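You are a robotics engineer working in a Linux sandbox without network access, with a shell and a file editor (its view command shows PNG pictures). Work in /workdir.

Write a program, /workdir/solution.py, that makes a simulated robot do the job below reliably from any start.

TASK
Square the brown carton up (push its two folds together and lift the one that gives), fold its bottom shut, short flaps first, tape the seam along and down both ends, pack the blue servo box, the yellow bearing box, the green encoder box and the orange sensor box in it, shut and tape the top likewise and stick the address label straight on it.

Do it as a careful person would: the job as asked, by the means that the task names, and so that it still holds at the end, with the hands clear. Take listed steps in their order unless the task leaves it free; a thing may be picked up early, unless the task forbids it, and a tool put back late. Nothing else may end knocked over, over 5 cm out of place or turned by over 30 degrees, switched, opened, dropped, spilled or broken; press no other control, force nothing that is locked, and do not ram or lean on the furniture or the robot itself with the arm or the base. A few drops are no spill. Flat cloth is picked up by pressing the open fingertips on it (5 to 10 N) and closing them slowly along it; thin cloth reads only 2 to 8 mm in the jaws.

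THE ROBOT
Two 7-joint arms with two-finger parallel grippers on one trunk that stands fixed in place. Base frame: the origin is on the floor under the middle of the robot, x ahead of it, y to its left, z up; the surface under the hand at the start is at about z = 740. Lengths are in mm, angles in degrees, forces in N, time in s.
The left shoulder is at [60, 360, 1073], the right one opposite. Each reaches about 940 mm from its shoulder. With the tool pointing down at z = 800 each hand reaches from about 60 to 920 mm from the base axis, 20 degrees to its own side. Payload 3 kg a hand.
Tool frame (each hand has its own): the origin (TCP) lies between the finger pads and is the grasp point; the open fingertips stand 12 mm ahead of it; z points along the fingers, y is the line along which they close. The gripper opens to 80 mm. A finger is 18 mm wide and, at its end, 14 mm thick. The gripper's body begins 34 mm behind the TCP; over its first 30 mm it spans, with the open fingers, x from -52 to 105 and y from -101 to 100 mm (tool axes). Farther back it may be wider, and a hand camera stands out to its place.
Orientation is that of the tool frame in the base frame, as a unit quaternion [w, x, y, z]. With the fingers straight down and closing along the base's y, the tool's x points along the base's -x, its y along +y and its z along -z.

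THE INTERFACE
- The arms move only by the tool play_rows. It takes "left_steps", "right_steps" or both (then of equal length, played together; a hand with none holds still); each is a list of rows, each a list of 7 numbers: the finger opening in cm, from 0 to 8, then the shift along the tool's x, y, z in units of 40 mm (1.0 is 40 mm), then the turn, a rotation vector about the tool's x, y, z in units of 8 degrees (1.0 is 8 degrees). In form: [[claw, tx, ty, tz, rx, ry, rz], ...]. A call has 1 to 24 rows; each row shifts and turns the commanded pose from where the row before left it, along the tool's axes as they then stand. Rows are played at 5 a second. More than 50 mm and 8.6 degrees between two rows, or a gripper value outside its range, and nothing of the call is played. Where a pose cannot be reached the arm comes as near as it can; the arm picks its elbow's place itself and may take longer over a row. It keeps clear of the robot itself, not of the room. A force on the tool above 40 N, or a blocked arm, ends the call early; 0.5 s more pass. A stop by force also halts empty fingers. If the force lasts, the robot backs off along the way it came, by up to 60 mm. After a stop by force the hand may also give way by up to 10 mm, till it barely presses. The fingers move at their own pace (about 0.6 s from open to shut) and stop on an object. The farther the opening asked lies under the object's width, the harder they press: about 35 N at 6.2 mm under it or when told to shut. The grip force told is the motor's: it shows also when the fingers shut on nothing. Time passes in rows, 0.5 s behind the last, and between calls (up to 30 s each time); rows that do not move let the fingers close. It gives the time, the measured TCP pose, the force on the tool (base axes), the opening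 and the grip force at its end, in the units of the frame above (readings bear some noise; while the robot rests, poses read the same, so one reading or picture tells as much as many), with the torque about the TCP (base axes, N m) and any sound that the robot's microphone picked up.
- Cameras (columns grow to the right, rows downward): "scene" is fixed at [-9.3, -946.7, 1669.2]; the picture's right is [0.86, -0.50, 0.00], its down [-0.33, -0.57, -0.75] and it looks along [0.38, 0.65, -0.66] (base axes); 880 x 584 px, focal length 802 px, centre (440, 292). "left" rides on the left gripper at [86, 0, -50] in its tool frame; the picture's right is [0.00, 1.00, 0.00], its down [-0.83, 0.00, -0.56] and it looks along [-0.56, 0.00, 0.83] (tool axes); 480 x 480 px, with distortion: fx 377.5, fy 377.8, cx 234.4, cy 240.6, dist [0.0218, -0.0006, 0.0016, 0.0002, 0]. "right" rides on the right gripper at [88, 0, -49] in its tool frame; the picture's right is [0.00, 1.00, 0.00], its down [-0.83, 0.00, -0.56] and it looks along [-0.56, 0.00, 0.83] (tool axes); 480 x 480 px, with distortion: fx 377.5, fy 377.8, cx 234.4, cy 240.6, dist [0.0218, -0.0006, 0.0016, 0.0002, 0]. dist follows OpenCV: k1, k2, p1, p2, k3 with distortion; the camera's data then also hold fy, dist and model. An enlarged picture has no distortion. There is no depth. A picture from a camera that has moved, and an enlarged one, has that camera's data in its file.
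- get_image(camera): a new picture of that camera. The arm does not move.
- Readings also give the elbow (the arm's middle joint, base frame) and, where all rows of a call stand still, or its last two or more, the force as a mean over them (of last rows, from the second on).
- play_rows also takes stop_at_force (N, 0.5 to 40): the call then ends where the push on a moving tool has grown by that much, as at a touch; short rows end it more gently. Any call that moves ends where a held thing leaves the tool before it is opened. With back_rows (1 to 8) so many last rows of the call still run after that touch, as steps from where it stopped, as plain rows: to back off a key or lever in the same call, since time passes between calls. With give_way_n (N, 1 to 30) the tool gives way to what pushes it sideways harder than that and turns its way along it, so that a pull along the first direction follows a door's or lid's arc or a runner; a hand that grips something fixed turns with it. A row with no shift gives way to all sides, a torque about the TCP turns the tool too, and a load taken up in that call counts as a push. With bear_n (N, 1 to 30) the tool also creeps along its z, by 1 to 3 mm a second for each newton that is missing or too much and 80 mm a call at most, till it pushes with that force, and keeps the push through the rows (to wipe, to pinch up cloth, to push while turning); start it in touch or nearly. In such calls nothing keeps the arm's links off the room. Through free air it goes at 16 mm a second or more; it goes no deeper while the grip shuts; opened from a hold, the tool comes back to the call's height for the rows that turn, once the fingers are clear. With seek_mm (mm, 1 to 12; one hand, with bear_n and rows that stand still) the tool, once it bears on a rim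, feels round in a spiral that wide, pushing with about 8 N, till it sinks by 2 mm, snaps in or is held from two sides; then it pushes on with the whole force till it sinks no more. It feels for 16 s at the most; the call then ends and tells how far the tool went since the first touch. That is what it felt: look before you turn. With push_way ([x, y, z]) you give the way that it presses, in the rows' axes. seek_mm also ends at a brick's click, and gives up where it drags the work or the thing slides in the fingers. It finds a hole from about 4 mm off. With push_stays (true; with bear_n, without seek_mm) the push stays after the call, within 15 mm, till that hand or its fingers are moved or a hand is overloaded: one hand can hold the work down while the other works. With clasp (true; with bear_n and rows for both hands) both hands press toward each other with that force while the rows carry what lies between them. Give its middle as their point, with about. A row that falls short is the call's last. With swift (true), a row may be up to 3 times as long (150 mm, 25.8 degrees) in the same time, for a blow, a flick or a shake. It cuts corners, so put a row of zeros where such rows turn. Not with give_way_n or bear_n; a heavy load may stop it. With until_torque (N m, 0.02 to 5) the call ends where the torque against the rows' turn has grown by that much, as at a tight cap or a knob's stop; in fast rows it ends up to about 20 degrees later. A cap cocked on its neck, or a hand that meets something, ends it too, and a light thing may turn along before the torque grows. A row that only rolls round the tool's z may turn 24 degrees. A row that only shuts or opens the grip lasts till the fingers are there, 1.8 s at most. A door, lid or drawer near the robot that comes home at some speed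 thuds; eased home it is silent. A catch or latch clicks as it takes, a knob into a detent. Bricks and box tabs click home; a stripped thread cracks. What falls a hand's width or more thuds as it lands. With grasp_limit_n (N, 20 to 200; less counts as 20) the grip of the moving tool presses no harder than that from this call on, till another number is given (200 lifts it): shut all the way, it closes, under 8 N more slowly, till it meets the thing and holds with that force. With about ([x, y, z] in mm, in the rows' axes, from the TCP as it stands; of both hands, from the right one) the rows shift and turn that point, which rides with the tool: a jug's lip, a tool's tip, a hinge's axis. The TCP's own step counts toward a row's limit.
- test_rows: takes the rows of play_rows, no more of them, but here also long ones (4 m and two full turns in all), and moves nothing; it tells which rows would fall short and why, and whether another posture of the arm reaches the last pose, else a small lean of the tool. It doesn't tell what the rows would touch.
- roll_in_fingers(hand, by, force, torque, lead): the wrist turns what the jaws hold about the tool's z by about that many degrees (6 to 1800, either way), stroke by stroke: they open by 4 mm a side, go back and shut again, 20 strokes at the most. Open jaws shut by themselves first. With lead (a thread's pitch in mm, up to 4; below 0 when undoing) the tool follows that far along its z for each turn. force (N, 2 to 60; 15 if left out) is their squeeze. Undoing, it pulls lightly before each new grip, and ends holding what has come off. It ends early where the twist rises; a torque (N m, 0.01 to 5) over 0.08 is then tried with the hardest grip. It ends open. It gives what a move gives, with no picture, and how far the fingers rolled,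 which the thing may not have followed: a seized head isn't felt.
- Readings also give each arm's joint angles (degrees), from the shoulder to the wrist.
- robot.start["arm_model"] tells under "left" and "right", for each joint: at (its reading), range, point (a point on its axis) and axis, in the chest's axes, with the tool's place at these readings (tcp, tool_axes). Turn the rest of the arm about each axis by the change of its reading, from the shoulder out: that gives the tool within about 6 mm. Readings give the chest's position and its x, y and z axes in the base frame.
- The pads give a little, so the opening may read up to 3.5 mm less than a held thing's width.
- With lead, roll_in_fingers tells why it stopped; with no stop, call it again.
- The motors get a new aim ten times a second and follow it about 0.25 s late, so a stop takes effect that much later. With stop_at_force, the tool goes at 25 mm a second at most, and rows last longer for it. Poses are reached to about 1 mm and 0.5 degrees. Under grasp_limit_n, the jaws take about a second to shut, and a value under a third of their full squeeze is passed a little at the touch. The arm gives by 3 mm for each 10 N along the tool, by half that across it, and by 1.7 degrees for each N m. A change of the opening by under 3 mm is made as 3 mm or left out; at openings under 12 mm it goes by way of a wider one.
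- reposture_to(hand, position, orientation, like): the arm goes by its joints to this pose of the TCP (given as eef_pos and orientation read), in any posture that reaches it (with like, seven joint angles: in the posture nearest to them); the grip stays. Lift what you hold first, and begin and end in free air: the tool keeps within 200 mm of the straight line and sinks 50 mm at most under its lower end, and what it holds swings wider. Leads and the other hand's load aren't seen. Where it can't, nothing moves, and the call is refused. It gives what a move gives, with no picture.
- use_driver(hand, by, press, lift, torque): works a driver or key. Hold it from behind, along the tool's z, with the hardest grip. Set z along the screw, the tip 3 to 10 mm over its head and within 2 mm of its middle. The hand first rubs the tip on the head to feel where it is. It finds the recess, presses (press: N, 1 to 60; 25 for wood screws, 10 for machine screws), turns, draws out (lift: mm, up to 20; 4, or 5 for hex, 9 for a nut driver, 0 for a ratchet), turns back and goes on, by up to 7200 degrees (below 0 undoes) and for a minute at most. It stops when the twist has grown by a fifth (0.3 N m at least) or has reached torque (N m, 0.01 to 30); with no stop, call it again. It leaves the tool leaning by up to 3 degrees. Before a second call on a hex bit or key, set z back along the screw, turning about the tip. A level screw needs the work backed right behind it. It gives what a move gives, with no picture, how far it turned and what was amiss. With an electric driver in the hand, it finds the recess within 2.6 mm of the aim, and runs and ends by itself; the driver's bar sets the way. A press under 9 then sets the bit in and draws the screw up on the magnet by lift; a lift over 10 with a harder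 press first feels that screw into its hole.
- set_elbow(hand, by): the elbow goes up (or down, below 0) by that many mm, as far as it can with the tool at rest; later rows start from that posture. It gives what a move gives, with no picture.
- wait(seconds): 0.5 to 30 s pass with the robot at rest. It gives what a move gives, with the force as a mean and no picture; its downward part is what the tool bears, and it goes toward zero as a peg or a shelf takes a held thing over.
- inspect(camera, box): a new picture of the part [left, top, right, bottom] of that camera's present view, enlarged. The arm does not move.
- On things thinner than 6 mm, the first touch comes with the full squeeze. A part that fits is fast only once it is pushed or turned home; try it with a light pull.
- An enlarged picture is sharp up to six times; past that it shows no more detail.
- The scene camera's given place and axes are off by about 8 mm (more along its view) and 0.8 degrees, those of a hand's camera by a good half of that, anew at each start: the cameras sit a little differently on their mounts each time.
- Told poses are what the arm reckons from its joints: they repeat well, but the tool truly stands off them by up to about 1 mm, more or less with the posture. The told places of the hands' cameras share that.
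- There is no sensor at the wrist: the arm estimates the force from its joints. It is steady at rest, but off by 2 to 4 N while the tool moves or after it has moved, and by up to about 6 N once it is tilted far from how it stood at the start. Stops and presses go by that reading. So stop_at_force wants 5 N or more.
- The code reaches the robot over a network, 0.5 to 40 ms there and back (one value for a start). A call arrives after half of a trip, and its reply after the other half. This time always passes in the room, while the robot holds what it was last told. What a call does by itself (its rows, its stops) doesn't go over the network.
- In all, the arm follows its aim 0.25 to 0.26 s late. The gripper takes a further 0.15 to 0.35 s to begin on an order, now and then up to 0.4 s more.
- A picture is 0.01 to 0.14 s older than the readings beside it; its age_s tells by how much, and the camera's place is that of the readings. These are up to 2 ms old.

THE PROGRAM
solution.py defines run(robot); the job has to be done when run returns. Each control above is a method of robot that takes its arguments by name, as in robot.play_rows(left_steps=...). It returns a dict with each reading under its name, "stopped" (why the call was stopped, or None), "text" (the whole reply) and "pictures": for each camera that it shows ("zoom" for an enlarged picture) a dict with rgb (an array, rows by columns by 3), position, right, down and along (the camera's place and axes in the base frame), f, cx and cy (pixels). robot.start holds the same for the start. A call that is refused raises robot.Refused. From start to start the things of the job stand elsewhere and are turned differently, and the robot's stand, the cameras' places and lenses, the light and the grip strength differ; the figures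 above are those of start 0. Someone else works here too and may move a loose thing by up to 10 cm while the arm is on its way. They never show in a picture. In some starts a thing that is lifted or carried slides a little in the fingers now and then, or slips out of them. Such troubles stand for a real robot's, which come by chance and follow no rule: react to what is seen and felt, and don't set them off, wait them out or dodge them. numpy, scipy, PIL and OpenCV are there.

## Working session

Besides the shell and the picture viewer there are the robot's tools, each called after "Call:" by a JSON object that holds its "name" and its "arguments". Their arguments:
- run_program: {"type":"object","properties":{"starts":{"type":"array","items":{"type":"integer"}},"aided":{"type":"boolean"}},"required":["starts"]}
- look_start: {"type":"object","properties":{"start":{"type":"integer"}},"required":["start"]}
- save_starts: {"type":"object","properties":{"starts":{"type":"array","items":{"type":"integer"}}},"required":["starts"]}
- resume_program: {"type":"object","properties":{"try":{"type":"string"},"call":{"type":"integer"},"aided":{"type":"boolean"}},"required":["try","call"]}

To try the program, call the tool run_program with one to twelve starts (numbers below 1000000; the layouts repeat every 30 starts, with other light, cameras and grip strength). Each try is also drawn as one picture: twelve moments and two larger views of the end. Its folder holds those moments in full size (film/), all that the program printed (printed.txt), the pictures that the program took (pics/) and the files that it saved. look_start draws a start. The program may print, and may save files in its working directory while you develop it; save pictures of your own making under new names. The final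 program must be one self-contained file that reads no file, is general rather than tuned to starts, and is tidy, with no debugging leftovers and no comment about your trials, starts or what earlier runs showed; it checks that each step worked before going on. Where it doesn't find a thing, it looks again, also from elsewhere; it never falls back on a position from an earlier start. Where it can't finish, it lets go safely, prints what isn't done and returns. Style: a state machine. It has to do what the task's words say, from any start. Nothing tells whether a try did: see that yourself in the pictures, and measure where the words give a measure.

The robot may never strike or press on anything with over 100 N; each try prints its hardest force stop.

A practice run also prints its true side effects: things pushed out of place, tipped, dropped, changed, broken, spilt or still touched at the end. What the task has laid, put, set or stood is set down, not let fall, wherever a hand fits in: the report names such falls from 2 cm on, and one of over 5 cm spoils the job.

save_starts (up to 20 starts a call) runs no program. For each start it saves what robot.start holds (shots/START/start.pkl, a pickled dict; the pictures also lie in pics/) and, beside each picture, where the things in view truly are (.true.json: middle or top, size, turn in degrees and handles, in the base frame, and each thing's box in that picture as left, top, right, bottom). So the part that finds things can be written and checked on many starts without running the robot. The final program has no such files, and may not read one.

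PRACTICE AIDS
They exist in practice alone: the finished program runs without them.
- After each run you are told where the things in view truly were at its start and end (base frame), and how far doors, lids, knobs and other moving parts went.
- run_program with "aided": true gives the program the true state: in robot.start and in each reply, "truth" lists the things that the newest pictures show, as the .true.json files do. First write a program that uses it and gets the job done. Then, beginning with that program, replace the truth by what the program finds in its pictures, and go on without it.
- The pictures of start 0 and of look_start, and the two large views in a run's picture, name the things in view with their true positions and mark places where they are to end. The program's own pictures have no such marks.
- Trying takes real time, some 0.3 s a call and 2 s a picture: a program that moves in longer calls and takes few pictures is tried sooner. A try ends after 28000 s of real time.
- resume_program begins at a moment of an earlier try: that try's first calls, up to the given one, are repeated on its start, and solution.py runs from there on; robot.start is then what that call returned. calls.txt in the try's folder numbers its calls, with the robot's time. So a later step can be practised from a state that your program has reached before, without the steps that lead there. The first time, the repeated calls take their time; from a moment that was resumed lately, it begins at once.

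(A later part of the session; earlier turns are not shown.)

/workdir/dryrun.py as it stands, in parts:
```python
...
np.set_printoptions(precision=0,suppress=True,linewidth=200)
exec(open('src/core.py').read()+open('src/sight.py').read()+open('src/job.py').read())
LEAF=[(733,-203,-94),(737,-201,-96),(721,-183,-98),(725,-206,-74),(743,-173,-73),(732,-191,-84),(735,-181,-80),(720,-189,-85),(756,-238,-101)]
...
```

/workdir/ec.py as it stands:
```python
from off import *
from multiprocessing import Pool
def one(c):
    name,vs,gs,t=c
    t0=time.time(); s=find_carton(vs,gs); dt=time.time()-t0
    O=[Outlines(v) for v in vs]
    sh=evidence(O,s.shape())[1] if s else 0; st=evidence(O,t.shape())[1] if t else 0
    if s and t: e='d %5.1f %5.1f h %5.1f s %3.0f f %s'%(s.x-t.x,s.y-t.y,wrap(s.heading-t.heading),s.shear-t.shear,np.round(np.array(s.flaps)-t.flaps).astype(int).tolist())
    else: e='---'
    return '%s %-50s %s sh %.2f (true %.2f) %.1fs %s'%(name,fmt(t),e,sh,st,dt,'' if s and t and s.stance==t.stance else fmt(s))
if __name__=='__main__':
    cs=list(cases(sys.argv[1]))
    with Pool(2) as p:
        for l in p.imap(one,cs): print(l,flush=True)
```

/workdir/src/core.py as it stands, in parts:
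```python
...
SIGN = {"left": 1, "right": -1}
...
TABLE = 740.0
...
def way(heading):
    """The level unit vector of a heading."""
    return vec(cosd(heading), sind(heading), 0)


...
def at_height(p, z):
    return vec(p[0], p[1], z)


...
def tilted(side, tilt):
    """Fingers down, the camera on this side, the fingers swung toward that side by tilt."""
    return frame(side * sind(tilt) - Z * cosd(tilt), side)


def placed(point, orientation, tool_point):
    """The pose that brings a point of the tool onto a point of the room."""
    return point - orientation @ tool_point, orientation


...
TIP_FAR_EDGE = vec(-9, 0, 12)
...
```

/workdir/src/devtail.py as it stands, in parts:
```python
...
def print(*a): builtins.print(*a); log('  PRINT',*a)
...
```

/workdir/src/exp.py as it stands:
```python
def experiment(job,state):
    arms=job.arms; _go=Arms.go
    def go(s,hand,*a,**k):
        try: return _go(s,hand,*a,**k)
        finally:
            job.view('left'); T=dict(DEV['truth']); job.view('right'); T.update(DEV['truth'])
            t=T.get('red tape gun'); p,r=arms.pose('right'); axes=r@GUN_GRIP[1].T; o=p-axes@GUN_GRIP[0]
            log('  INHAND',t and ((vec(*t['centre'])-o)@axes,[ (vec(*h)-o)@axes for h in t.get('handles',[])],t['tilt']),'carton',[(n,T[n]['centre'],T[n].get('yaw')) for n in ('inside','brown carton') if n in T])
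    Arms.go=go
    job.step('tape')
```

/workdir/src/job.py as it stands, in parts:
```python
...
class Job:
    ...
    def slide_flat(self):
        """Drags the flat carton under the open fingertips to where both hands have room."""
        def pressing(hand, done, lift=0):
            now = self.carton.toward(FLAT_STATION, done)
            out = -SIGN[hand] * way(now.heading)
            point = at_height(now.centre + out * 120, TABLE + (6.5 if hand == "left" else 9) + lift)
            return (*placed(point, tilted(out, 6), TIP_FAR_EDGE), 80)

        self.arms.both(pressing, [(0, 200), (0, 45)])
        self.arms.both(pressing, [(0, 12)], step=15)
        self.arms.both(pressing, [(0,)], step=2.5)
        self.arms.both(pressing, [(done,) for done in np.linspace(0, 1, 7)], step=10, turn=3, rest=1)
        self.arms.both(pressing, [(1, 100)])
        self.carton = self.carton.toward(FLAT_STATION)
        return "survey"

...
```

```bash
cd /workdir; python3 - <<'E'
def rep(a,b):
    global s
    assert s.count(a)==1,(s.count(a),a); s=s.replace(a,b)
p='src/job.py'; s=open(p).read()
rep('''            out = -SIGN[hand] * way(now.heading)
            point = at_height(now.centre + out * 120, TABLE + (6.5 if hand == "left" else 9) + lift)
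            return (*placed(point, tilted(out, 6), TIP_FAR_EDGE), 80)
''','''            ahead, left, up = (-120, 0, 6.5) if hand == "left" else (120, 35, 9.5)
            point = at_height(now.point(ahead, left, 0), TABLE + up + lift)
            return (*placed(point, tilted(way(now.heading) * -SIGN[hand], 6), TIP_FAR_EDGE), 0)
''')
rep("Drags the flat carton under the open fingertips to","Drags the flat carton under the fingertips of both hands to")
open(p,'w').write(s)
E
for c in 400,-190,-114 456,-205,-63 330,-257,-79; do CARTON=$c python3 dryrun.py slide_flat 2>&1 | grep -v '^==' | cut -c1-150 | grep -E 'lim|arms|gun|feed|board|leaf|DRIFT|ERR'; done; OMP_NUM_THREADS=1 timeout 560 python3 ec.py 064_start1 > /tmp/ec1.txt; wc -l /tmp/ec1.txt; cat > ecs.py <<'E'
import sys,re,numpy as np
E=[];S=[]
for l in open(sys.argv[1]):
    m=re.search(r'd +(\S+) +(\S+) h +(\S+) s +(\S+) f (\[.*?\]) sh (\S+) .*\) (\S+)s',l)
    if not m: print(l[:150].rstrip()); continue
    e=[float(m[1]),float(m[2]),(float(m[3])+90)%180-90]; f=np.abs(eval(m[5])).max(); E.append(e); S.append((float(m[6]),float(m[7])))
    if np.hypot(*e[:2])>3 or abs(e[2])>1.6 or f>7 or float(m[6])<.52: print(re.sub(' +',' ',l)[:150].rstrip())
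print(len(E),np.round(np.std(E,0),2),'share',np.percentile(S,[0,10,50],axis=0)[:,0],'time',np.mean(S,0)[1])
E
python3 ecs.py /tmp/ec1.txt
```

```text
  slide_flat:863 r [ 380. -321.  807.] q [-26, 4, 29, 166, -29, 15, -35] lim=6
  slide_flat:864 l [452. -73. 771.] q [50, 36, -2, 116, -8, 31, -58] feed=4
  slide_flat:864 r [ 380. -321.  774.] q [-20, 13, 18, 162, -51, 12, -18] lim=9
  slide_flat:865 l [452. -73. 759.] q [50, 37, -2, 115, -9, 30, -57] feed=-4
  slide_flat:866 l [440. -82. 759.] q [54, 38, -4, 114, -3, 33, -37] feed=-4
  slide_flat:866 r [ 475. -338.  762.] q [-24, 24, 20, 146, -52, 18, -44] gun=11
  slide_flat:863 l [398. -91. 804.] q [49, 30, 4, 119, -5, 37, -6] arms=45
  slide_flat:863 r [ 545. -303.  807.] q [0, 20, 6, 139, -22, 20, -91] arms=45
  slide_flat:864 r [ 545. -303.  774.] q [2, 25, 3, 138, -25, 16, -88] leaf=16
  slide_flat:865 r [ 545. -303.  762.] q [3, 27, 2, 137, -26, 15, -87] leaf=10
  slide_flat:866 r [ 475. -338.  762.] q [7, 21, -6, 149, -22, 10, -66] leaf=10 gun=11
  slide_flat:863 l [ 306. -132.  804.] q [62, 28, 2, 122, -4, 35, -12] arms=41
  slide_flat:863 r [ 389. -376.  807.] q [-37, 5, 27, 165, -46, 11, -66] lim=4 arms=41
  slide_flat:865 r [ 389. -376.  762.] q [-29, 18, 14, 158, -76, 10, -41] gun=10
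  slide_flat:866 r [ 475. -338.  762.] q [-26, 24, 22, 146, -54, 18, -43] gun=10
187 /tmp/ec1.txt
064_start1/012 lying 432.0 -210.2 h-97.6 s2 [0, 0, 0, 0] d 0.9 -0.4 h 1.7 s 0 f [0, 0, 0, 0] sh 0.62 (true 0.76) 0.8s
064_start1/020 bottom up 439.5 -213.0 h90.3 s90 [89, 92, 0, 0] d 0.3 0.1 h -0.8 s 0 f [1, -122, 0, 0] sh 0.63 (true 0.58) 9.4s
064_start1/022 bottom up 440.0 -212.0 h90.5 s90 [92, 94, 0, 0] d 0.4 1.5 h -0.5 s 0 f [-2, -9, 0, 0] sh 0.57 (true 0.59) 6.3s
064_start1/024 bottom up 439.0 -200.5 h39.7 s90 [91, 94, 0, 0] d 1.0 -0.6 h -0.2 s 0 f [-1, -9, 2, 2] sh 0.68 (true 0.67) 5.8s
064_start12/029 bottom up 442.5 -201.0 h40.1 s90 [92, 91, 90, 90] d 0.9 1.0 h -0.1 s 0 f [-2, -1, -28, -28] sh 0.62 (true 0.63) 5.4s
064_start12/034 bottom up 443.0 -200.5 h40.5 s90 [92, 91, 90, 90] d 1.5 1.4 h 0.0 s 0 f [-3, -1, -28, -28] sh 0.61 (true 0.62) 6.0s
064_start12/038 bottom up 443.0 -200.5 h40.5 s90 [92, 91, 90, 90] d 1.1 1.4 h 0.0 s 0 f [-4, -4, -28, -60] sh 0.61 (true 0.61) 6.8s
064_start12/040 bottom up 445.0 -205.0 h1.0 s90 [92, 91, 90, 90] d 2.5 1.1 h -0.1 s 0 f [-2, -80, 0, -28] sh 0.58 (true 0.60) 6.4s
064_start12/097 upright 443.5 -195.5 h39.2 s90 [91, 91, 90, 90] d 1.6 1.3 h -0.2 s 0 f [-1, -4, -29, -55] sh 0.57 (true 0.60) 3.7s
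064_start12/102 upright 444.5 -196.0 h39.4 s90 [91, 91, 90, 90] d 1.7 1.0 h -0.3 s 0 f [-1, -3, -29, -55] sh 0.54 (true 0.58) 4.5s
064_start12/106 upright 444.5 -196.0 h39.4 s90 [91, 91, 90, 90] d 1.3 1.2 h -0.3 s 0 f [-2, -1, 0, -56] sh 0.57 (true 0.59) 3.5s
064_start14/027 bottom up 444.0 -198.5 h39.7 s90 [91, 91, 90, 90] d 0.5 -0.6 h -0.2 s 0 f [-4, -4, -61, -28] sh 0.59 (true 0.66) 3.7s
064_start14/031 bottom up 444.0 -198.5 h39.7 s90 [91, 91, 90, 90] d 0.3 -0.4 h -0.2 s 0 f [-6, -53, -61, -62] sh 0.58 (true 0.65) 3.8s
064_start14/094 upright 441.0 -195.0 h38.8 s90 [91, 91, 90, 90] d 0.4 -0.7 h -0.5 s 0 f [-1, -2, 0, -28] sh 0.58 (true 0.61) 2.7s
064_start15/033 bottom up 449.0 -205.0 h0.5 s90 [90, 92, 90, 90] d 0.4 0.4 h -0.4 s 0 f [-2, -82, 0, 0] sh 0.64 (true 0.65) 3.3s
064_start15/094 upright 438.5 -195.5 h38.5 s90 [92, 93, 90, 90] d -1.2 0.0 h 0.3 s 0 f [-3, -4, -29, 0] sh 0.64 (true 0.65) 2.6s
064_start17/034 bottom up 446.0 -199.0 h42.8 s90 [90, 92, 90, 90] d -1.5 1.7 h -0.8 s 0 f [0, -2, 0, -28] sh 0.60 (true 0.54) 3.3s
064_start17/049 upright 439.0 -204.5 h-1.3 s90 [0, 0, 0, 0] d 0.8 4.6 h 1.6 s 0 f [1, -1, -30, -2] sh 0.55 (true 0.57) 3.4s
064_start17/109 upright 445.5 -193.5 h39.9 s90 [90, 90, 90, 90] d -0.5 1.1 h 0.5 s 0 f [-1, 0, 0, -42] sh 0.63 (true 0.62) 6.6s
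064_start17/114 upright 449.5 -191.5 h41.0 s90 [90, 90, 90, 90] d 0.0 1.0 h 0.2 s 0 f [-1, 0, -31, 0] sh 0.61 (true 0.63) 6.2s
064_start17/119 upright 451.5 -190.5 h41.7 s90 [90, 90, 90, 90] d -0.2 1.5 h 0.6 s 0 f [0, -1, 0, -43] sh 0.64 (true 0.61) 5.7s
064_start17/124 upright 452.5 -191.0 h41.9 s90 [90, 90, 90, 90] d -0.3 1.4 h 0.6 s 0 f [0, 0, 0, -43] sh 0.64 (true 0.62) 6.2s
064_start18/014 lying 439.9 -211.2 h-97.5 s2 [0, 0, 0, 0] d 4.6 -1.6 h 1.7 s 0 f [0, 0, 0, 0] sh 0.53 (true 0.67) 0.6s
064_start18/035 bottom up 438.5 -201.0 h39.4 s90 [91, 91, 90, 90] d 0.4 1.2 h -0.1 s 0 f [-1, -1, -28, -60] sh 0.56 (true 0.59) 8.0s
064_start18/040 bottom up 440.0 -200.5 h39.7 s90 [91, 91, 90, 90] d 0.6 2.0 h -0.4 s 0 f [-2, -1, -28, -59] sh 0.56 (true 0.58) 8.8s
064_start18/045 bottom up 440.0 -201.0 h39.9 s90 [91, 91, 90, 90] d 0.2 1.5 h -0.2 s 0 f [-1, -1, -28, -59] sh 0.57 (true 0.57) 7.9s
064_start18/050 bottom up 440.5 -201.0 h40.1 s90 [91, 91, 90, 90] d 0.6 2.2 h -0.5 s 0 f [-1, -1, -28, -59] sh 0.55 (true 0.56) 6.9s
064_start18/060 upright 440.0 -205.5 h-0.3 s90 [0, 0, 0, 1] d 0.9 3.4 h 0.1 s 0 f [0, -1, 1, -2] sh 0.63 (true 0.59) 5.9s
064_start18/113 upright 439.0 -196.5 h38.3 s90 [91, 90, 90, 90] d 0.0 0.6 h -0.5 s 0 f [-6, 0, -58, -53] sh 0.54 (true 0.55) 5.5s
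064_start18/118 upright 439.5 -196.5 h38.5 s90 [91, 90, 90, 90] d -0.1 0.1 h -0.4 s 0 f [-6, 0, -58, -51] sh 0.54 (true 0.55) 5.9s
064_start18/123 upright 439.5 -197.0 h38.7 s90 [91, 90, 90, 90] d -0.1 -0.1 h -1.1 s 0 f [-2, 0, -59, 0] sh 0.53 (true 0.55) 5.3s
064_start18/127 upright 439.5 -197.0 h38.7 s90 [91, 90, 90, 90] d -0.1 0.1 h -0.5 s 0 f [-6, -6, -57, -53] sh 0.54 (true 0.57) 6.2s
064_start19/010 None                                               --- sh 0.76 (true 0.00) 4.8s lying 395.4 -248.5 h-78.9 s2 [0, 0, 0, 0]
064_start19/027 bottom up 445.0 -200.0 h39.9 s90 [91, 92, 90, 90] d 1.0 0.2 h -0.7 s 0 f [-5, -7, -61, -62] sh 0.58 (true 0.62) 7.7s
064_start19/031 bottom up 445.0 -200.0 h39.9 s90 [91, 92, 90, 90] d 1.0 0.0 h -0.7 s 0 f [-5, -7, -61, -62] sh 0.58 (true 0.63) 7.8s
064_start19/037 upright 441.0 -205.0 h-0.5 s90 [0, 0, 0, 1] d 0.1 -3.6 h 0.9 s 0 f [0, 0, -1, 3] sh 0.65 (true 0.60) 6.0s
064_start19/094 upright 441.5 -194.0 h38.7 s90 [92, 95, 90, 90] d 0.6 -0.7 h -0.1 s 0 f [-3, -6, 0, -57] sh 0.55 (true 0.61) 4.6s
186 [0.96 1.15 0.47] share [0.53 0.58 0.66] time 4.635483870967742
```

```bash
cd /workdir && ls && wc -l src/*.py && cat mk.sh && diff old/sight_064.py src/sight.py
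```

```text
__pycache__
base0.py
cal
cam.py
cs.py
cs2.py
dev.py
dry.py
dry_extra.py
dryrun.py
ec.py
ecs.py
es.py
exp.py
f.png
k1.py
k2.py
k3.py
k4.py
k5.py
k6.py
k7.py
k8.py
k9.py
kin.py
last.sh
lc.sh
lg.sh
lim.py
lm.sh
ls.sh
m.png
m0.png
m1.png
m2.png
m3.png
mk.sh
mont.py
off.py
old
pics
rs.py
runs
shots
solution.py
sq.py
src
st.py
start0
t1.py
t10.py
t11.py
t12.py
t13.py
t14.py
t15.py
t2.py
t3.py
t4.py
t5.py
t6.py
t7.py
t8.py
t9.py
tab.py
tab.txt
tab2.py
tab3.py
  236 src/core.py
   52 src/devhead.py
  100 src/devtail.py
   10 src/exp.py
  647 src/job.py
  460 src/sight.py
 1505 total
#!/bin/bash
# mk.sh exp : core+sight+job+dev overlay+experiment ; mk.sh dev : full job with logging ; mk.sh final
cd /workdir/src; touch sight.py job.py devtail.py
case "$1" in
 final) cat core.py sight.py job.py > ../solution.py;;
 dev) cat core.py sight.py job.py devhead.py devtail.py > ../solution.py;;
 *) cat core.py sight.py job.py devhead.py devtail.py exp.py > ../solution.py;;
esac
python3 -m py_compile ../solution.py
154a155,157
>     def toward(self, station, done=1):
>         return self.moved(*done * (vec(*station) - (self.x, self.y, self.heading)))
> 
303,306c306,318
<     """How much speaks for a shape, in mm of edge, and the share of its edges in sight that show."""
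<     gaps = [each.gaps(*seen_edges(shape, each.view.eye, 4)) for each in outlines]
<     support = np.concatenate([1 / (1 + (gap[in_sight] / 1.5) ** 2) for gap, in_sight in gaps])
<     return 4 * (support - 0.3).sum(), support.sum() / max(len(support), 30)
---
>     """How much speaks for a shape, in pixels of edge, and the share of its edges in sight that show.
> 
>     Edges that fall on one line in a picture count once.
>     """
>     shown = length = 0
>     for each in outlines:
>         points, tangents = seen_edges(shape, each.view.eye, 4)
>         gaps, in_sight = each.gaps(points, tangents)
>         pixels = each.view.project(points[in_sight])
>         weights = 6 / np.maximum(1 - cdist(pixels, pixels) / 6, 0).sum(1)
>         shown += weights @ (1 / (1 + (gaps[in_sight] / 1.5) ** 2))
>         length += weights.sum()
>     return shown - 0.3 * length, shown / max(length, 120)
405c417,419
<     return best_solid([Outlines(view) for view in views], seeds, 8)
---
>     outlines = [Outlines(view) for view in views]
>     gun = best_solid(outlines, seeds, 8)
>     return gun and replace(gun, centre=np.mean([fitted([each], gun, (1.2, 0.4)).centre for each in outlines], axis=0))
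```

```bash
cd /workdir && cat src/core.py && cat src/sight.py
```

```text
"""Squares up a carton, tapes its bottom, packs four boxes, tapes its top and labels it.

Lengths are in mm and angles in degrees, in the robot's base frame. A pose is a pair of a
position and a rotation matrix; a waypoint is a pose, with an opening of the jaws or without.
"""
import itertools
import math
from collections import Counter
from dataclasses import dataclass, replace

import cv2
import numpy as np
from scipy.ndimage import maximum_filter
from scipy.optimize import least_squares
from scipy.spatial.distance import cdist
from scipy.spatial.transform import Rotation

HANDS = ("left", "right")
SIGN = {"left": 1, "right": -1}
X, Y, Z = np.eye(3)
TABLE = 740.0


class Trouble(Exception):
    """A step did not go as it should."""


# ---------------------------------------------------------------- geometry

def vec(*parts):
    return np.array(parts, float)


def unit(v):
    return np.asarray(v, float) / np.linalg.norm(v)


def sind(angle):
    return math.sin(math.radians(angle))


def cosd(angle):
    return math.cos(math.radians(angle))


def way(heading):
    """The level unit vector of a heading."""
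    return vec(cosd(heading), sind(heading), 0)


def heading_of(v):
    return math.degrees(math.atan2(v[1], v[0]))


def wrap(angle, period=360):
    return (angle + period / 2) % period - period / 2


def at_height(p, z):
    return vec(p[0], p[1], z)


def rot(axis, angle):
    return Rotation.from_rotvec(unit(axis) * math.radians(angle)).as_matrix()


def turn_between(a, b):
    """The rotation vector from orientation a to b, in the axes of a."""
    return np.degrees(Rotation.from_matrix(a.T @ b).as_rotvec())


def frame(z, x):
    """The orientation with this z axis whose x axis lies nearest to x."""
    z = unit(z)
    x = unit(x - z * (x @ z))
    return np.column_stack([x, np.cross(z, x), z])


def down(yaw):
    """Fingers straight down, the camera looking out toward this heading."""
    return frame(-Z, -way(yaw))


def tilted(side, tilt):
    """Fingers down, the camera on this side, the fingers swung toward that side by tilt."""
    return frame(side * sind(tilt) - Z * cosd(tilt), side)


def placed(point, orientation, tool_point):
    """The pose that brings a point of the tool onto a point of the room."""
    return point - orientation @ tool_point, orientation


TIP = vec(0, 0, 12)
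TIP_CAMERA_EDGE = vec(9, 0, 12)
TIP_FAR_EDGE = vec(-9, 0, 12)
CAMERA_SEAT = vec(87, 0, -50)
CAMERA_AXES = np.column_stack([[0, 1, 0], unit([-0.83, 0, -0.56]), unit([-0.56, 0, 0.83])])


def hand_outline(opening):
    """Points on the fingers and on the underside of the hand, in the tool's axes."""
    half = min(opening, 80) / 2
    fingers = [(x, s * (half + out), z) for x in (-9, 9) for s in (-1, 1) for out, z in ((0, 12), (14, 12), (20, -15))]
    body = [(x, y, -34) for x in (-20, 20) for y in range(-100, 101, 20)]
    block = [(-52, y, z) for y in (-25, 0, 25) for z in (-46, -70, -95)]
    return np.array(fingers + body + block, float)


def looking(eye, target, yaw=None):
    """The pose whose camera is at eye and sees the target clear of the fingers."""
    along = unit(target - eye)
    ahead = along * vec(1, 1, 0) if yaw is None else way(yaw)
    lower = unit(ahead - along * (ahead @ along))
    camera = np.column_stack([np.cross(lower, along), lower, along]) @ rot(X, -9)
    return placed(eye, camera @ CAMERA_AXES.T, CAMERA_SEAT)


# ---------------------------------------------------------------- arms

class Arms:
    """Moves the hands by poses, and raises Trouble where a move doesn't come off."""

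    def __init__(self, robot):
        self.robot = robot
        self.reply = robot.start
        self.model, self.chest = robot.start["arm_model"], vec(*robot.start["chest position"])
        self.aim = {hand: self.pose(hand) for hand in HANDS}
        self.jaws = {hand: min(80, self.opening(hand)) for hand in HANDS}

    def pose(self, hand):
        w, x, y, z = self.reply[hand + "_orientation"]
        return vec(*self.reply[hand + "_eef_pos"]), Rotation.from_quat([x, y, z, w]).as_matrix()

    def force(self, hand):
        return vec(*self.reply[hand + "_wrist_force"])

    def opening(self, hand):
        return float(self.reply[hand + "_opening"])

    def rows(self, paths, step, turn):
        """Cuts the hands' waypoints into rows that keep pace with each other."""
        rows = {hand: [] for hand in paths}
        for waypoints in zip(*paths.values()):
            legs = {}
            for hand, (p, r, *jaws) in zip(paths, waypoints):
                p0, r0 = self.aim[hand]
                legs[hand] = (p - p0, turn_between(r0, r), r0)
                self.aim[hand] = (p, r)
                self.jaws[hand] = min(80, jaws[0]) if jaws else self.jaws[hand]
            count = math.ceil(max(max(np.linalg.norm(shift) / step, np.linalg.norm(swing) / turn, 0.1)
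                                  for shift, swing, _ in legs.values()) - 1e-6)
            for hand, (shift, swing, r) in legs.items():
                each = Rotation.from_rotvec(np.radians(swing) / count).as_matrix()
                for _ in range(count):
                    rows[hand].append([self.jaws[hand] / 10, *(r.T @ shift / count / 40), *(swing / count / 8)])
                    r = r @ each
        return rows

    def play(self, paths, step=45, turn=8, rest=0, **options):
        """Moves the hands through their waypoints. Tells whether stop_at_force met something."""
        rows = self.rows(paths, step, turn)
        for hand in paths:
            rows[hand] += [[self.jaws[hand] / 10, 0, 0, 0, 0, 0, 0]] * rest
        for first in range(0, len(rows[hand]), 24):
            steps = {h + "_steps": np.array(rows[h][first:first + 24], float).tolist() for h in paths}
            self.reply = self.robot.play_rows(**steps, **options)
            short = [f"{key}: {text}" for key, text in self.reply.items() if "out of reach" in key]
            stopped = self.reply["stopped"]
            if stopped or short:
                for h in paths:
                    self.aim[h] = self.pose(h)
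                if short:
                    raise Trouble(short[0])
                if "stop_at_force" in options and "force" in stopped:
                    return True
                raise Trouble(stopped)
        return False

    def go(self, hand, *waypoints, **options):
        return self.play({hand: waypoints}, **options)

    def both(self, waypoint_of, stations, **options):
        """Moves both hands through waypoint_of(hand, *station) for each station."""
        return self.play({h: [waypoint_of(h, *s) for s in stations] for h in HANDS}, **options)

    def shift(self, hand, by, **options):
        p, r = self.aim[hand]
        return self.go(hand, (p + by, r), **options)

    def trim(self):
        """Counts on from where the hands really stand. For free air, before a move that has to be exact."""
        for hand in HANDS:
            self.aim[hand] = (self.pose(hand)[0], self.aim[hand][1])

    def grip(self, hand, opening, limit=200):
        self.jaws[hand] = min(80, opening)
        row = [self.jaws[hand] / 10, 0, 0, 0, 0, 0, 0]
        self.reply = self.robot.play_rows(**{hand + "_steps": [row]}, grasp_limit_n=limit)
        return self.opening(hand)

    def wait(self, seconds):
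        self.reply = self.robot.wait(seconds=seconds)

    def posture(self, hand, pose, like=None):
        """The joint angles for a pose that lie nearest to like; without it, those with the elbow up."""
        arm = self.model[hand]
        low, high = np.array(arm["range"], float).T
        if like is None:
            bearing = heading_of(pose[0] - 200 * pose[1][:, 2] - self.chest - arm["point"][1])
            twist = SIGN[hand] * (heading_of(-pose[1][:, 0]) - bearing)
            like = [-SIGN[hand] * bearing, 0, 0, 135, 0, 60, wrap(twist + 45) - 45]

        def misses(angles):
            p, r = vec(*arm["tcp"]), np.array(arm["tool_axes"]).T
            for point, axis, turn in list(zip(arm["point"], arm["axis"], angles - arm["at"]))[::-1]:
                p, r = point + rot(axis, turn) @ (p - point), rot(axis, turn) @ r
            return np.r_[self.chest + p - pose[0], 5 * turn_between(r, pose[1]), 0.1 * (angles - like)]

        return least_squares(misses, np.clip(like, low + 6, high - 6), bounds=(low + 5, high - 5), x_scale=20).x

    def settle(self, hand, pose, like=None):
        """Goes by the joints to a pose in free air."""
        x, y, z, w = Rotation.from_matrix(pose[1]).as_quat().tolist()
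        try:
            self.reply = self.robot.reposture_to(hand=hand, position=pose[0].tolist(), orientation=[w, x, y, z],
                                                 like=self.posture(hand, pose, like).tolist())
        except self.robot.Refused as refusal:
            raise Trouble(str(refusal)) from None
        self.aim[hand] = self.pose(hand) if self.reply["stopped"] else pose[:2]
        if self.reply["stopped"]:
            raise Trouble(self.reply["stopped"])

    def picture(self, hand):
        return self.robot.get_image(camera=hand)["pictures"][hand]


# ---------------------------------------------------------------- cameras

COLOURS = {"red": (1, 10, 0.5), "orange": (20, 5, 0.68), "yellow": (42, 7, 0.68),    # hue, its spread, least saturation
           "green": (125, 25, 0.35), "blue": (219, 14, 0.5)}


class View:
    """A hand camera's picture, with the camera's place and colours put right."""

    def __init__(self, picture, mount=np.zeros(6), gains=np.ones(3)):
        self.picture, self.gains = picture, gains
        self.rgb = np.asarray(picture["rgb"], np.uint8)
        self.focal = vec(picture["f"], picture.get("fy", picture["f"]))
        self.middle = vec(picture["cx"], picture["cy"])
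        self.dist = vec(*picture.get("dist", [0] * 5))
        self.place(mount)

    def place(self, mount):
        told = np.column_stack([self.picture[axis] for axis in ("right", "down", "along")])
        self.axes = told @ Rotation.from_rotvec(np.radians(mount[3:])).as_matrix()
        self.eye = vec(*self.picture["position"]) + told @ mount[:3]

    def project(self, points):
        q = (points - self.eye) @ self.axes
        xy = np.clip(q[..., :2] / np.maximum(q[..., 2:], 1), -2, 2)
        k1, k2, p1, p2, _ = self.dist
        r2 = (xy * xy).sum(-1, keepdims=True)
        skew = 2 * (xy @ vec(p2, p1))[..., None]
        return (xy * (1 + r2 * (k1 + r2 * k2) + skew) + r2 * vec(p2, p1)) * self.focal + self.middle

    def bearings(self, pixels):
        """Unit rays through pixels, in the camera's axes."""
        matrix = np.array([[self.focal[0], 0, self.middle[0]], [0, self.focal[1], self.middle[1]], [0, 0, 1]])
        xy = cv2.undistortPoints(np.array(pixels, float).reshape(-1, 1, 2), matrix, self.dist).reshape(-1, 2)
        rays = np.column_stack([xy, np.ones(len(xy))])
        return rays / np.linalg.norm(rays, axis=1, keepdims=True)

    def on_level(self, pixels, z):
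        rays = self.bearings(pixels) @ self.axes.T
        return self.eye + rays * (z - self.eye[2]) / np.minimum(rays[:, 2:], -1e-3)

    def clear(self, pixels):
        """Which pixels lie in the picture and off the open fingers."""
        u, v = pixels[..., 0], pixels[..., 1]
        return (u > 4) & (u < 475) & (v > 4) & (v < 475) & ((v < 335) | (abs(u - 237) < 105))

    def mask(self, colour):
        smooth = cv2.GaussianBlur((self.rgb * self.gains).astype(np.float32), (0, 0), 1)
        hue, saturation, value = cv2.split(cv2.cvtColor(smooth, cv2.COLOR_RGB2HSV))
        if colour == "white":
            return (saturation < 0.22) & (value > 1.1 * np.median(value))
        middle, spread, least = COLOURS[colour]
        return (abs(wrap(hue - middle)) < spread) & (saturation > least) & (value > 40)

    def patches(self, colour):
        """The middle pixels of the largest patches of a colour."""
        mask = cv2.morphologyEx(self.mask(colour).astype(np.uint8), cv2.MORPH_CLOSE, np.ones((7, 7)))
        contours = sorted(cv2.findContours(mask, cv2.RETR_EXTERNAL, cv2.CHAIN_APPROX_SIMPLE)[0], key=cv2.contourArea)
        return [cv2.minAreaRect(c)[0] for c in contours[::-1][:6] if cv2.contourArea(c) > 120]


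def colour_gains(views):
    """The gains that give the wood of the table its own colour in these views."""
    pixels = np.concatenate([view.rgb[::4, ::4].reshape(-1, 3) for view in views]) + 1.0
    tints = pixels / pixels[:, 1:2]
    wood = (tints[:, 0] > 1.02) & (abs(tints[:, 2] - 0.66) < 0.26) & (pixels[:, 1] > 50)
    return vec(1.24, 1, 0.66) / np.median(tints[wood], axis=0)


def mount_errors(views):
    """How each camera sits off its told place, from features that several views share.

    views: pairs of a hand and a View. Gives a shift and a turn in the camera's axes for each hand.
    """
    sift = cv2.SIFT_create(contrastThreshold=0.02, enable_precise_upscale=True)
    features = []
    for _, view in views:
        keys, marks = sift.detectAndCompute(cv2.cvtColor(view.rgb, cv2.COLOR_RGB2GRAY), None)
        pixels = np.array([key.pt for key in keys])
        keep = view.clear(pixels)
        features.append((view.bearings(pixels[keep]), marks[keep]))
    pairs = []
    for i in range(len(views)):
        for j in range(i):
            found = cv2.BFMatcher().knnMatch(features[i][1], features[j][1], k=2)
            good = [a for a, b in found if a.distance < 0.75 * b.distance]
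            pairs.append((i, j, features[i][0][[m.queryIdx for m in good]], features[j][0][[m.trainIdx for m in good]]))

    def misses(mounts):
        for hand, view in views:
            view.place(mounts.reshape(2, 6)[HANDS.index(hand)])
        out = []
        for i, j, rays_i, rays_j in pairs:
            a, b = views[i][1], views[j][1]
            base = unit(b.eye - a.eye)
            normal_a, normal_b = np.cross(base, rays_i @ a.axes.T), np.cross(base, rays_j @ b.axes.T)
            size = np.sqrt((normal_a ** 2).sum(1) + (normal_b ** 2).sum(1))
            out.append((normal_a * (rays_j @ b.axes.T)).sum(1) / size * a.focal[0])
        return np.concatenate(out)

    spread = np.tile([3, 3, 3, 0.3, 0.3, 0.3], 2)
    mounts = np.zeros(12)
    for scale in (8, 3, 1, 0.6, 0.6):
        weight = 1 / (1 + (misses(mounts) / scale) ** 2)
        mounts = least_squares(lambda m: np.r_[misses(m) * weight / max(scale, 2), m / spread], mounts).x
    agreeing = int((abs(misses(mounts)) < 1).sum())
    return dict(zip(HANDS, mounts.reshape(2, 6))), agreeing


# ---------------------------------------------------------------- the things

SHORT_HINGE, LONG_HINGE, LID = 47.5, 51.0, 53.0    # heights over the middle of the walls
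END, SIDE = 112.0, 82.0                            # from the middle to the short and the long walls
SURE, LIKELY = 0.5, 0.36                           # shares of a shape's edges that show in the pictures
BOX_SIZES = {"green": (62, 42, 34), "blue": (70, 45, 40), "orange": (48, 48, 36), "yellow": (52, 52, 28)}
GUN_HUB, ROLLER, GUN_NOSE = vec(124.5, 25.5, 24.5), vec(229.5, -34, 0), vec(240.5, -34, -26)
< truncated lines 354-402 >
...left, ahead, 90),
            "bottom up": (ahead, left, Z, 0),
            "upright": (ahead, left, Z, 90)}[self.stance]
        panels, edges = [], []
        for i, upper in enumerate(self.flaps):
            along, half, toward, hinge = (width, 80, length, SHORT_HINGE) if i < 2 else (length, 110, width, LONG_HINGE)
            toward = toward * (1, -1)[i % 2]
            out = unit(toward - along * (toward @ along))
            middle = self.centre + toward * (190 - half) + out * 2
            span = along * (half + 3.5 * sind(self.shear))
            corner = middle + out * 1.5 - span - tube * hinge
            panels.append((corner, 2 * span, 2 * hinge * tube))
            if i >= 2:
                edges += [(p, p + 2 * hinge * tube) for p in (corner, corner + 2 * span)]
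            for end, angle in ((tube, upper), (-tube, lower)):
                flap = (end * cosd(angle) - out * sind(angle)) * 80.5
                root = middle + end * hinge + (out * cosd(angle) + end * sind(angle)) * 1.5
                a, b = root - along * (half - 1), root + along * (half - 1)
                panels.append((a, b - a, flap))
                edges += [(a, a + flap), (b, b + flap)]
                edges += [(a, b)] * int(abs(angle) > 25) + [(a + flap, b + flap)] * int(i < 2 or angle < 90)
        return panels, edges


@dataclass
class Solid:
    """A rigid thing: a block of this size, with further edges (marks) given in its own axes."""
    centre: np.ndarray
    axes: np.ndarray
    size: np.ndarray
    marks: list

    @property
    def heading(self):
        return heading_of(self.axes[:, 0])

    @property
    def top(self):
        return self.centre[2] + abs(self.axes[2]) @ self.size / 2

    def moved(self, x, y, turn):
        return replace(self, centre=self.centre + vec(x, y, 0), axes=rot(Z, turn) @ self.axes)

    def shape(self):
        sides = (self.axes * self.size).T
        corner = self.centre - sides.sum(0) / 2
        panels, edges = [], [self.centre + mark @ self.axes.T for mark in self.marks]
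        for a, b, c in (np.roll(sides, i, axis=0) for i in range(3)):
            panels += [(corner, a, b), (corner + c, a, b)]
            edges += [(p, p + c) for p in (corner, corner + a, corner + b, corner + a + b)]
        return panels, edges

    def distance(self, points):
        """How far points are from the block; below 0 inside it."""
        beyond = abs((points - self.centre) @ self.axes) - self.size / 2
        return np.linalg.norm(np.maximum(beyond, 0), axis=-1) + np.minimum(beyond.max(-1), 0)


def loop(points):
    points = np.array(points, float)
    return list(np.stack([points, np.roll(points, 1, axis=0)], axis=1))


def circle(x, y, z, radius):
    return loop([vec(x, y, z) + way(angle) * radius for angle in range(0, 360, 20)])


def rectangle(x, y, z):
    return loop([(x, y, z), (x, -y, z), (-x, -y, z), (-x, y, z)])


def box_model(name):
    size = vec(*BOX_SIZES[name])
    return Solid(np.zeros(3), np.eye(3), size, rectangle(*size * vec(0.405, 0.325, 0.5)))


def gun_model():
    """The handle, with the rings of the roll and the roller. x runs toward the roller, z is up as it lies."""
    rings = circle(*GUN_HUB, 37) + circle(*GUN_HUB, 54.5) + circle(*ROLLER[:2], 25, 12.5)
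    return Solid(np.zeros(3), np.eye(3), vec(128, 21, 26), rings + rectangle(60, 6.5, 14))


# ---------------------------------------------------------------- fitting outlines

class Outlines:
    """For each pixel of a view and each of 12 directions, how far off the nearest edge of that direction is."""

    def __init__(self, view):
        self.view = view
        light = cv2.GaussianBlur(np.log(view.rgb.astype(np.float32) + 30), (0, 0), 0.9)
        tint = light - light.mean(2, keepdims=True)
        layers = np.dstack([light.mean(2), 1.5 * cv2.GaussianBlur(tint, (0, 0), 0.8)])
        dx, dy = (cv2.Sobel(layers, cv2.CV_32F, *order) / 8 for order in ((1, 0), (0, 1)))
        across = np.arctan2(2 * (dx * dy).sum(2), (dx * dx - dy * dy).sum(2)) / 2
        strength = np.sqrt((dx * dx + dy * dy).sum(2))
        slopes = [np.clip(strength * f(across) * 20000, -2e4, 2e4).astype(np.int16) for f in (np.cos, np.sin)]
        edges = cv2.Canny(*slopes, 300, 560, L2gradient=True) > 0
        self.distance = np.array([cv2.distanceTransform(
            (~edges | (abs(wrap(np.degrees(across) + 90 - 15 * k, 180)) > 17)).astype(np.uint8), cv2.DIST_L2, 5)
            for k in range(12)])

    def gaps(self, points, tangents):
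        """How many pixels off the picture shows edges like those at these points, and which points are in sight."""
        pixels = self.view.project(points)
        run = self.view.project(points + tangents) - pixels
        k = np.rint(np.degrees(np.arctan2(run[..., 1], run[..., 0])) / 15).astype(int) % 12
        u, v = np.moveaxis(np.clip(pixels, 0, 478), -1, 0)
        i, j = v.astype(int), u.astype(int)
        upper, lower = (self.distance[k, row, j] * (j + 1 - u) + self.distance[k, row, j + 1] * (u - j) for row in (i, i + 1))
        return upper * (i + 1 - v) + lower * (v - i), self.view.clear(pixels)

    def support(self, points, tangents, blur):
        """From 0 to 1, how well the picture shows edges at these points. Points out of sight get 0.3."""
        gaps, in_sight = self.gaps(points, tangents)
        return np.where(in_sight, 1 / (1 + (gaps / blur) ** 2), 0.3)


def seen_edges(shape, eye, spacing):
    """Points on those edges of a shape that none of its panels hides from the eye, and their directions.

    shape: the panels, each as a corner and two sides, and the edges, each as its two ends.
    """
    panels, edges = (np.array(part) for part in shape)
    points, tangents = [], []
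    for a, b in edges:
        count = max(1, round(np.linalg.norm(b - a) / spacing))
        points.append(a + (b - a) * (np.arange(count)[:, None] + 0.5) / count)
        tangents.append(np.tile(unit(b - a), (count, 1)))
    points, tangents = np.concatenate(points), np.concatenate(tangents)
    into = np.linalg.inv(np.stack([panels[:, 1], panels[:, 2], np.cross(panels[:, 1], panels[:, 2])], axis=2))
    start = np.einsum("pij,npj->npi", into, points[:, None] - panels[:, 0])
    rays = (eye - points) / np.linalg.norm(eye - points, axis=1, keepdims=True)
    rays = np.einsum("pij,nj->npi", into, rays)
    reach = -start[..., 2] / (rays[..., 2] + 1e-15)
    hit = start[..., :2] + rays[..., :2] * reach[..., None]
    hidden = ((reach > 1) & (abs(hit - 0.5) < 0.5).all(2)).any(1)
    return points[~hidden], tangents[~hidden]


def evidence(outlines, shape):
    """How much speaks for a shape, in pixels of edge, and the share of its edges in sight that show.

    Edges that fall on one line in a picture count once.
    """
    shown = length = 0
    for each in outlines:
        points, tangents = seen_edges(shape, each.view.eye, 4)
        gaps, in_sight = each.gaps(points, tangents)
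        pixels = each.view.project(points[in_sight])
        weights = 6 / np.maximum(1 - cdist(pixels, pixels) / 6, 0).sum(1)
        shown += weights @ (1 / (1 + (gaps[in_sight] / 1.5) ** 2))
        length += weights.sum()
    return shown - 0.3 * length, shown / max(length, 120)


def best_moves(outlines, shape, middle, step, reach, swing, count=1):
    """Tries a shape at a grid of level shifts and of turns about its middle. Gives the best, as (x, y, turn)."""
    size = np.linalg.norm(np.array(shape[1]) - middle, axis=2).max()
    shifts = np.arange(-(reach // step), reach // step + 1) * step
    turns = np.linspace(-swing, swing, 2 * math.ceil(math.radians(swing) * size * 0.6 / step) + 1)
    grid = np.stack(np.meshgrid(shifts, shifts, [0], indexing="ij"), axis=-1)
    score = np.zeros((len(turns), len(shifts), len(shifts)))
    for each in outlines:
        points, tangents = seen_edges(shape, each.view.eye, min(4 + 2.5 * step, size / 5))
        blur = max(1.5, 0.7 * step * each.view.focal[0] / np.linalg.norm(middle - each.view.eye))
        for i, turn in enumerate(turns):
            r = rot(Z, turn)
            score[i] += each.support(middle + (points - middle) @ r.T + grid, tangents @ r.T, blur).sum(-1)
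    peaks = np.argwhere(score == maximum_filter(score, 3))
    peaks = sorted(peaks, key=lambda at: -score[tuple(at)])[:count]
    return [(shifts[j], shifts[k], turns[i]) for i, j, k in peaks]


def fitted(outlines, thing, steps):
    """The thing, moved by ever finer steps till its edges lie best on those of the pictures."""
    for step in steps:
        swing = math.degrees(4 * step / np.linalg.norm(np.array(thing.shape()[1]) - thing.centre, axis=2).max())
        thing = thing.moved(*best_moves(outlines, thing.shape(), thing.centre, step, 3 * step, swing)[0])
    return thing


def find_carton(views, guesses):
    """The carton that explains the pictures best. The first guess is tried where it stands; failing that,
    all are searched for."""
    outlines = [Outlines(view) for view in views]

    def worth(carton):
        return evidence(outlines, carton.shape())[0]

    def refined(carton):
        expected = carton.flaps
        for steps in ((3, 1.5), (1, 0.4)):
            carton = fitted(outlines, carton, steps)
            if carton.stance == "lying" and carton.shear > 3:
                carton = max((replace(carton, shear=max(2, carton.shear + d)) for d in range(-8, 9)), key=worth)
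            elif carton.stance in ("bottom up", "upright"):
                for i in (2, 3, 0, 1):
                    angles = range(-70, 91, 2) if steps[0] > 1 else np.arange(-3, 4) + min(carton.flaps[i], 87)
                    carton = max((carton.with_flap(i, angle) for angle in angles if i < 2 or not 62 < angle < 90),
                                 key=lambda c: worth(c) - min(abs(c.flaps[i] - expected[i]), 25))
        return carton

    found = [refined(guesses[0])]
    if evidence(outlines, found[0].shape())[1] < SURE:
        rough = [fitted(outlines, guess.moved(*move), (3, 1.5)) for guess in guesses
                 for move in best_moves(outlines, guess.shape(), guess.centre, 8, 128, 36, count=3)]
        found += map(refined, sorted(rough, key=worth)[-3:])
    best = max(found, key=worth)
    return best if evidence(outlines, best.shape())[1] > LIKELY else None


def snugged(outlines, solid):
    """The solid, shifted and turned in all directions till its edges lie best on those of the pictures."""
    def changed(by):
        return replace(solid, centre=solid.centre + by[:3], axes=Rotation.from_rotvec(by[3:] / 40).as_matrix() @ solid.axes)

    def misses(by):
        now = changed(by - 50)
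        gaps = [each.gaps(now.centre + points @ now.axes.T, tangents @ now.axes.T)[0]
                for each, (points, tangents) in zip(outlines, edges)]
        return np.concatenate(gaps + [0.1 * (by - 50)])

    for scale in (3, 1.5, 0.8):
        edges = []
        for each in outlines:
            points, tangents = seen_edges(solid.shape(), each.view.eye, 4)
            keep = each.view.clear(each.view.project(points))
            edges.append(((points[keep] - solid.centre) @ solid.axes, tangents[keep] @ solid.axes))
        fit = least_squares(misses, np.full(6, 50.0), loss="cauchy", f_scale=scale, diff_step=0.006, max_nfev=25)
        solid = changed(fit.x - 50)
    return solid


def best_solid(outlines, seeds, swing, reach=15, least=SURE, free=False):
    """Searches round each seed. Gives the best fit if enough of it shows; free lets it rise and tip too."""
    found = [fitted(outlines, seed.moved(*move), (1.2, 0.4)) for seed in seeds
             for move in best_moves(outlines, seed.shape(), seed.centre, 3, reach, swing, count=2)]
    found = [snugged(outlines, solid) for solid in found] if free else found
    best = max(found, key=lambda solid: evidence(outlines, solid.shape())[0], default=None)
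    return best if best and evidence(outlines, best.shape())[1] > least else None


def find_gun(views):
    """The gun as it lies on the table, from its red handle and hub."""
    seeds, level = [], TABLE + 29
    for view in views:
        for hub, handle in itertools.permutations(view.patches("red")[:3], 2):
            hub, handle = view.on_level([hub], level + GUN_HUB[2])[0], view.on_level([handle], level + 14)[0]
            if abs(np.linalg.norm(hub - handle) - np.linalg.norm(GUN_HUB)) < 35:
                axes = rot(Z, heading_of(hub - handle) - heading_of(GUN_HUB))
                seeds.append(replace(gun_model(), centre=hub - axes @ GUN_HUB, axes=axes))
    outlines = [Outlines(view) for view in views]
    gun = best_solid(outlines, seeds, 8)
    return gun and replace(gun, centre=np.mean([fitted([each], gun, (1.2, 0.4)).centre for each in outlines], axis=0))


def find_label(views, spot, reach):
    """The address label, lying flat at the height of a spot and within reach of it."""
    middles = []
    for view in views:
        for pixel in view.patches("white"):
            middle = view.on_level([pixel], spot[2])[0]
            if np.linalg.norm(middle - spot) < reach and all(np.linalg.norm(middle - m) > 8 for m in middles):
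                middles.append(middle)
    seeds = [Solid(middle, np.eye(3), vec(75, 50, 0.1), []) for middle in middles]
    label = best_solid([Outlines(view) for view in views], seeds, 90)
    return label and replace(label, axes=rot(Z, wrap(label.heading, 180)))


def find_box(outlines, name):
    """A box that two of the views show, on whichever face it lies."""
    rays = [(each.view.eye, each.view.axes @ bearing) for each in outlines
            for middle in each.view.patches(name)[:2] for bearing in each.view.bearings([middle])]
    tops = []
    for (a, u), (b, v) in itertools.combinations(rays, 2):
        (s, t), *_ = np.linalg.lstsq(np.column_stack([u, -v]), b - a, rcond=None)
        top = (a + u * s + b + v * t) / 2
        if np.linalg.norm(a + u * s - top) < 8 and abs(top[2] - TABLE - 60) < 55:
            tops.append(top)
    if not tops:
        return None
    top = min(tops, key=lambda p: sum(min(np.linalg.norm(p - q), 30) for q in tops))
    seeds = []
    for axes in (np.eye(3), rot(X, 90), rot(Y, 90)):
        box = replace(box_model(name), axes=axes)
        seeds += [replace(box, centre=at_height(top, max(top[2] + more - box.top, TABLE + box.top))) for more in (0, 8)]
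    return best_solid(outlines, seeds, 90, free=True)


def taped_places(view, carton, places):
    """Which places of the seam, each given as (ahead, up), are redder in the view than the card beside them."""
    points = np.array([[carton.point(ahead, left, up) for left in (-44, -38, -12, -4, 4, 12, 38, 44)] for ahead, up in places])
    light = np.log(cv2.GaussianBlur(view.rgb.astype(np.float32), (0, 0), 1.2) + 8)
    redness = cv2.remap(light[..., 0] - light[..., 1], view.project(points).astype(np.float32), None, cv2.INTER_LINEAR)
    return redness[:, 2:6].mean(1) - redness[:, [0, 1, 6, 7]].mean(1) > 0.07
```

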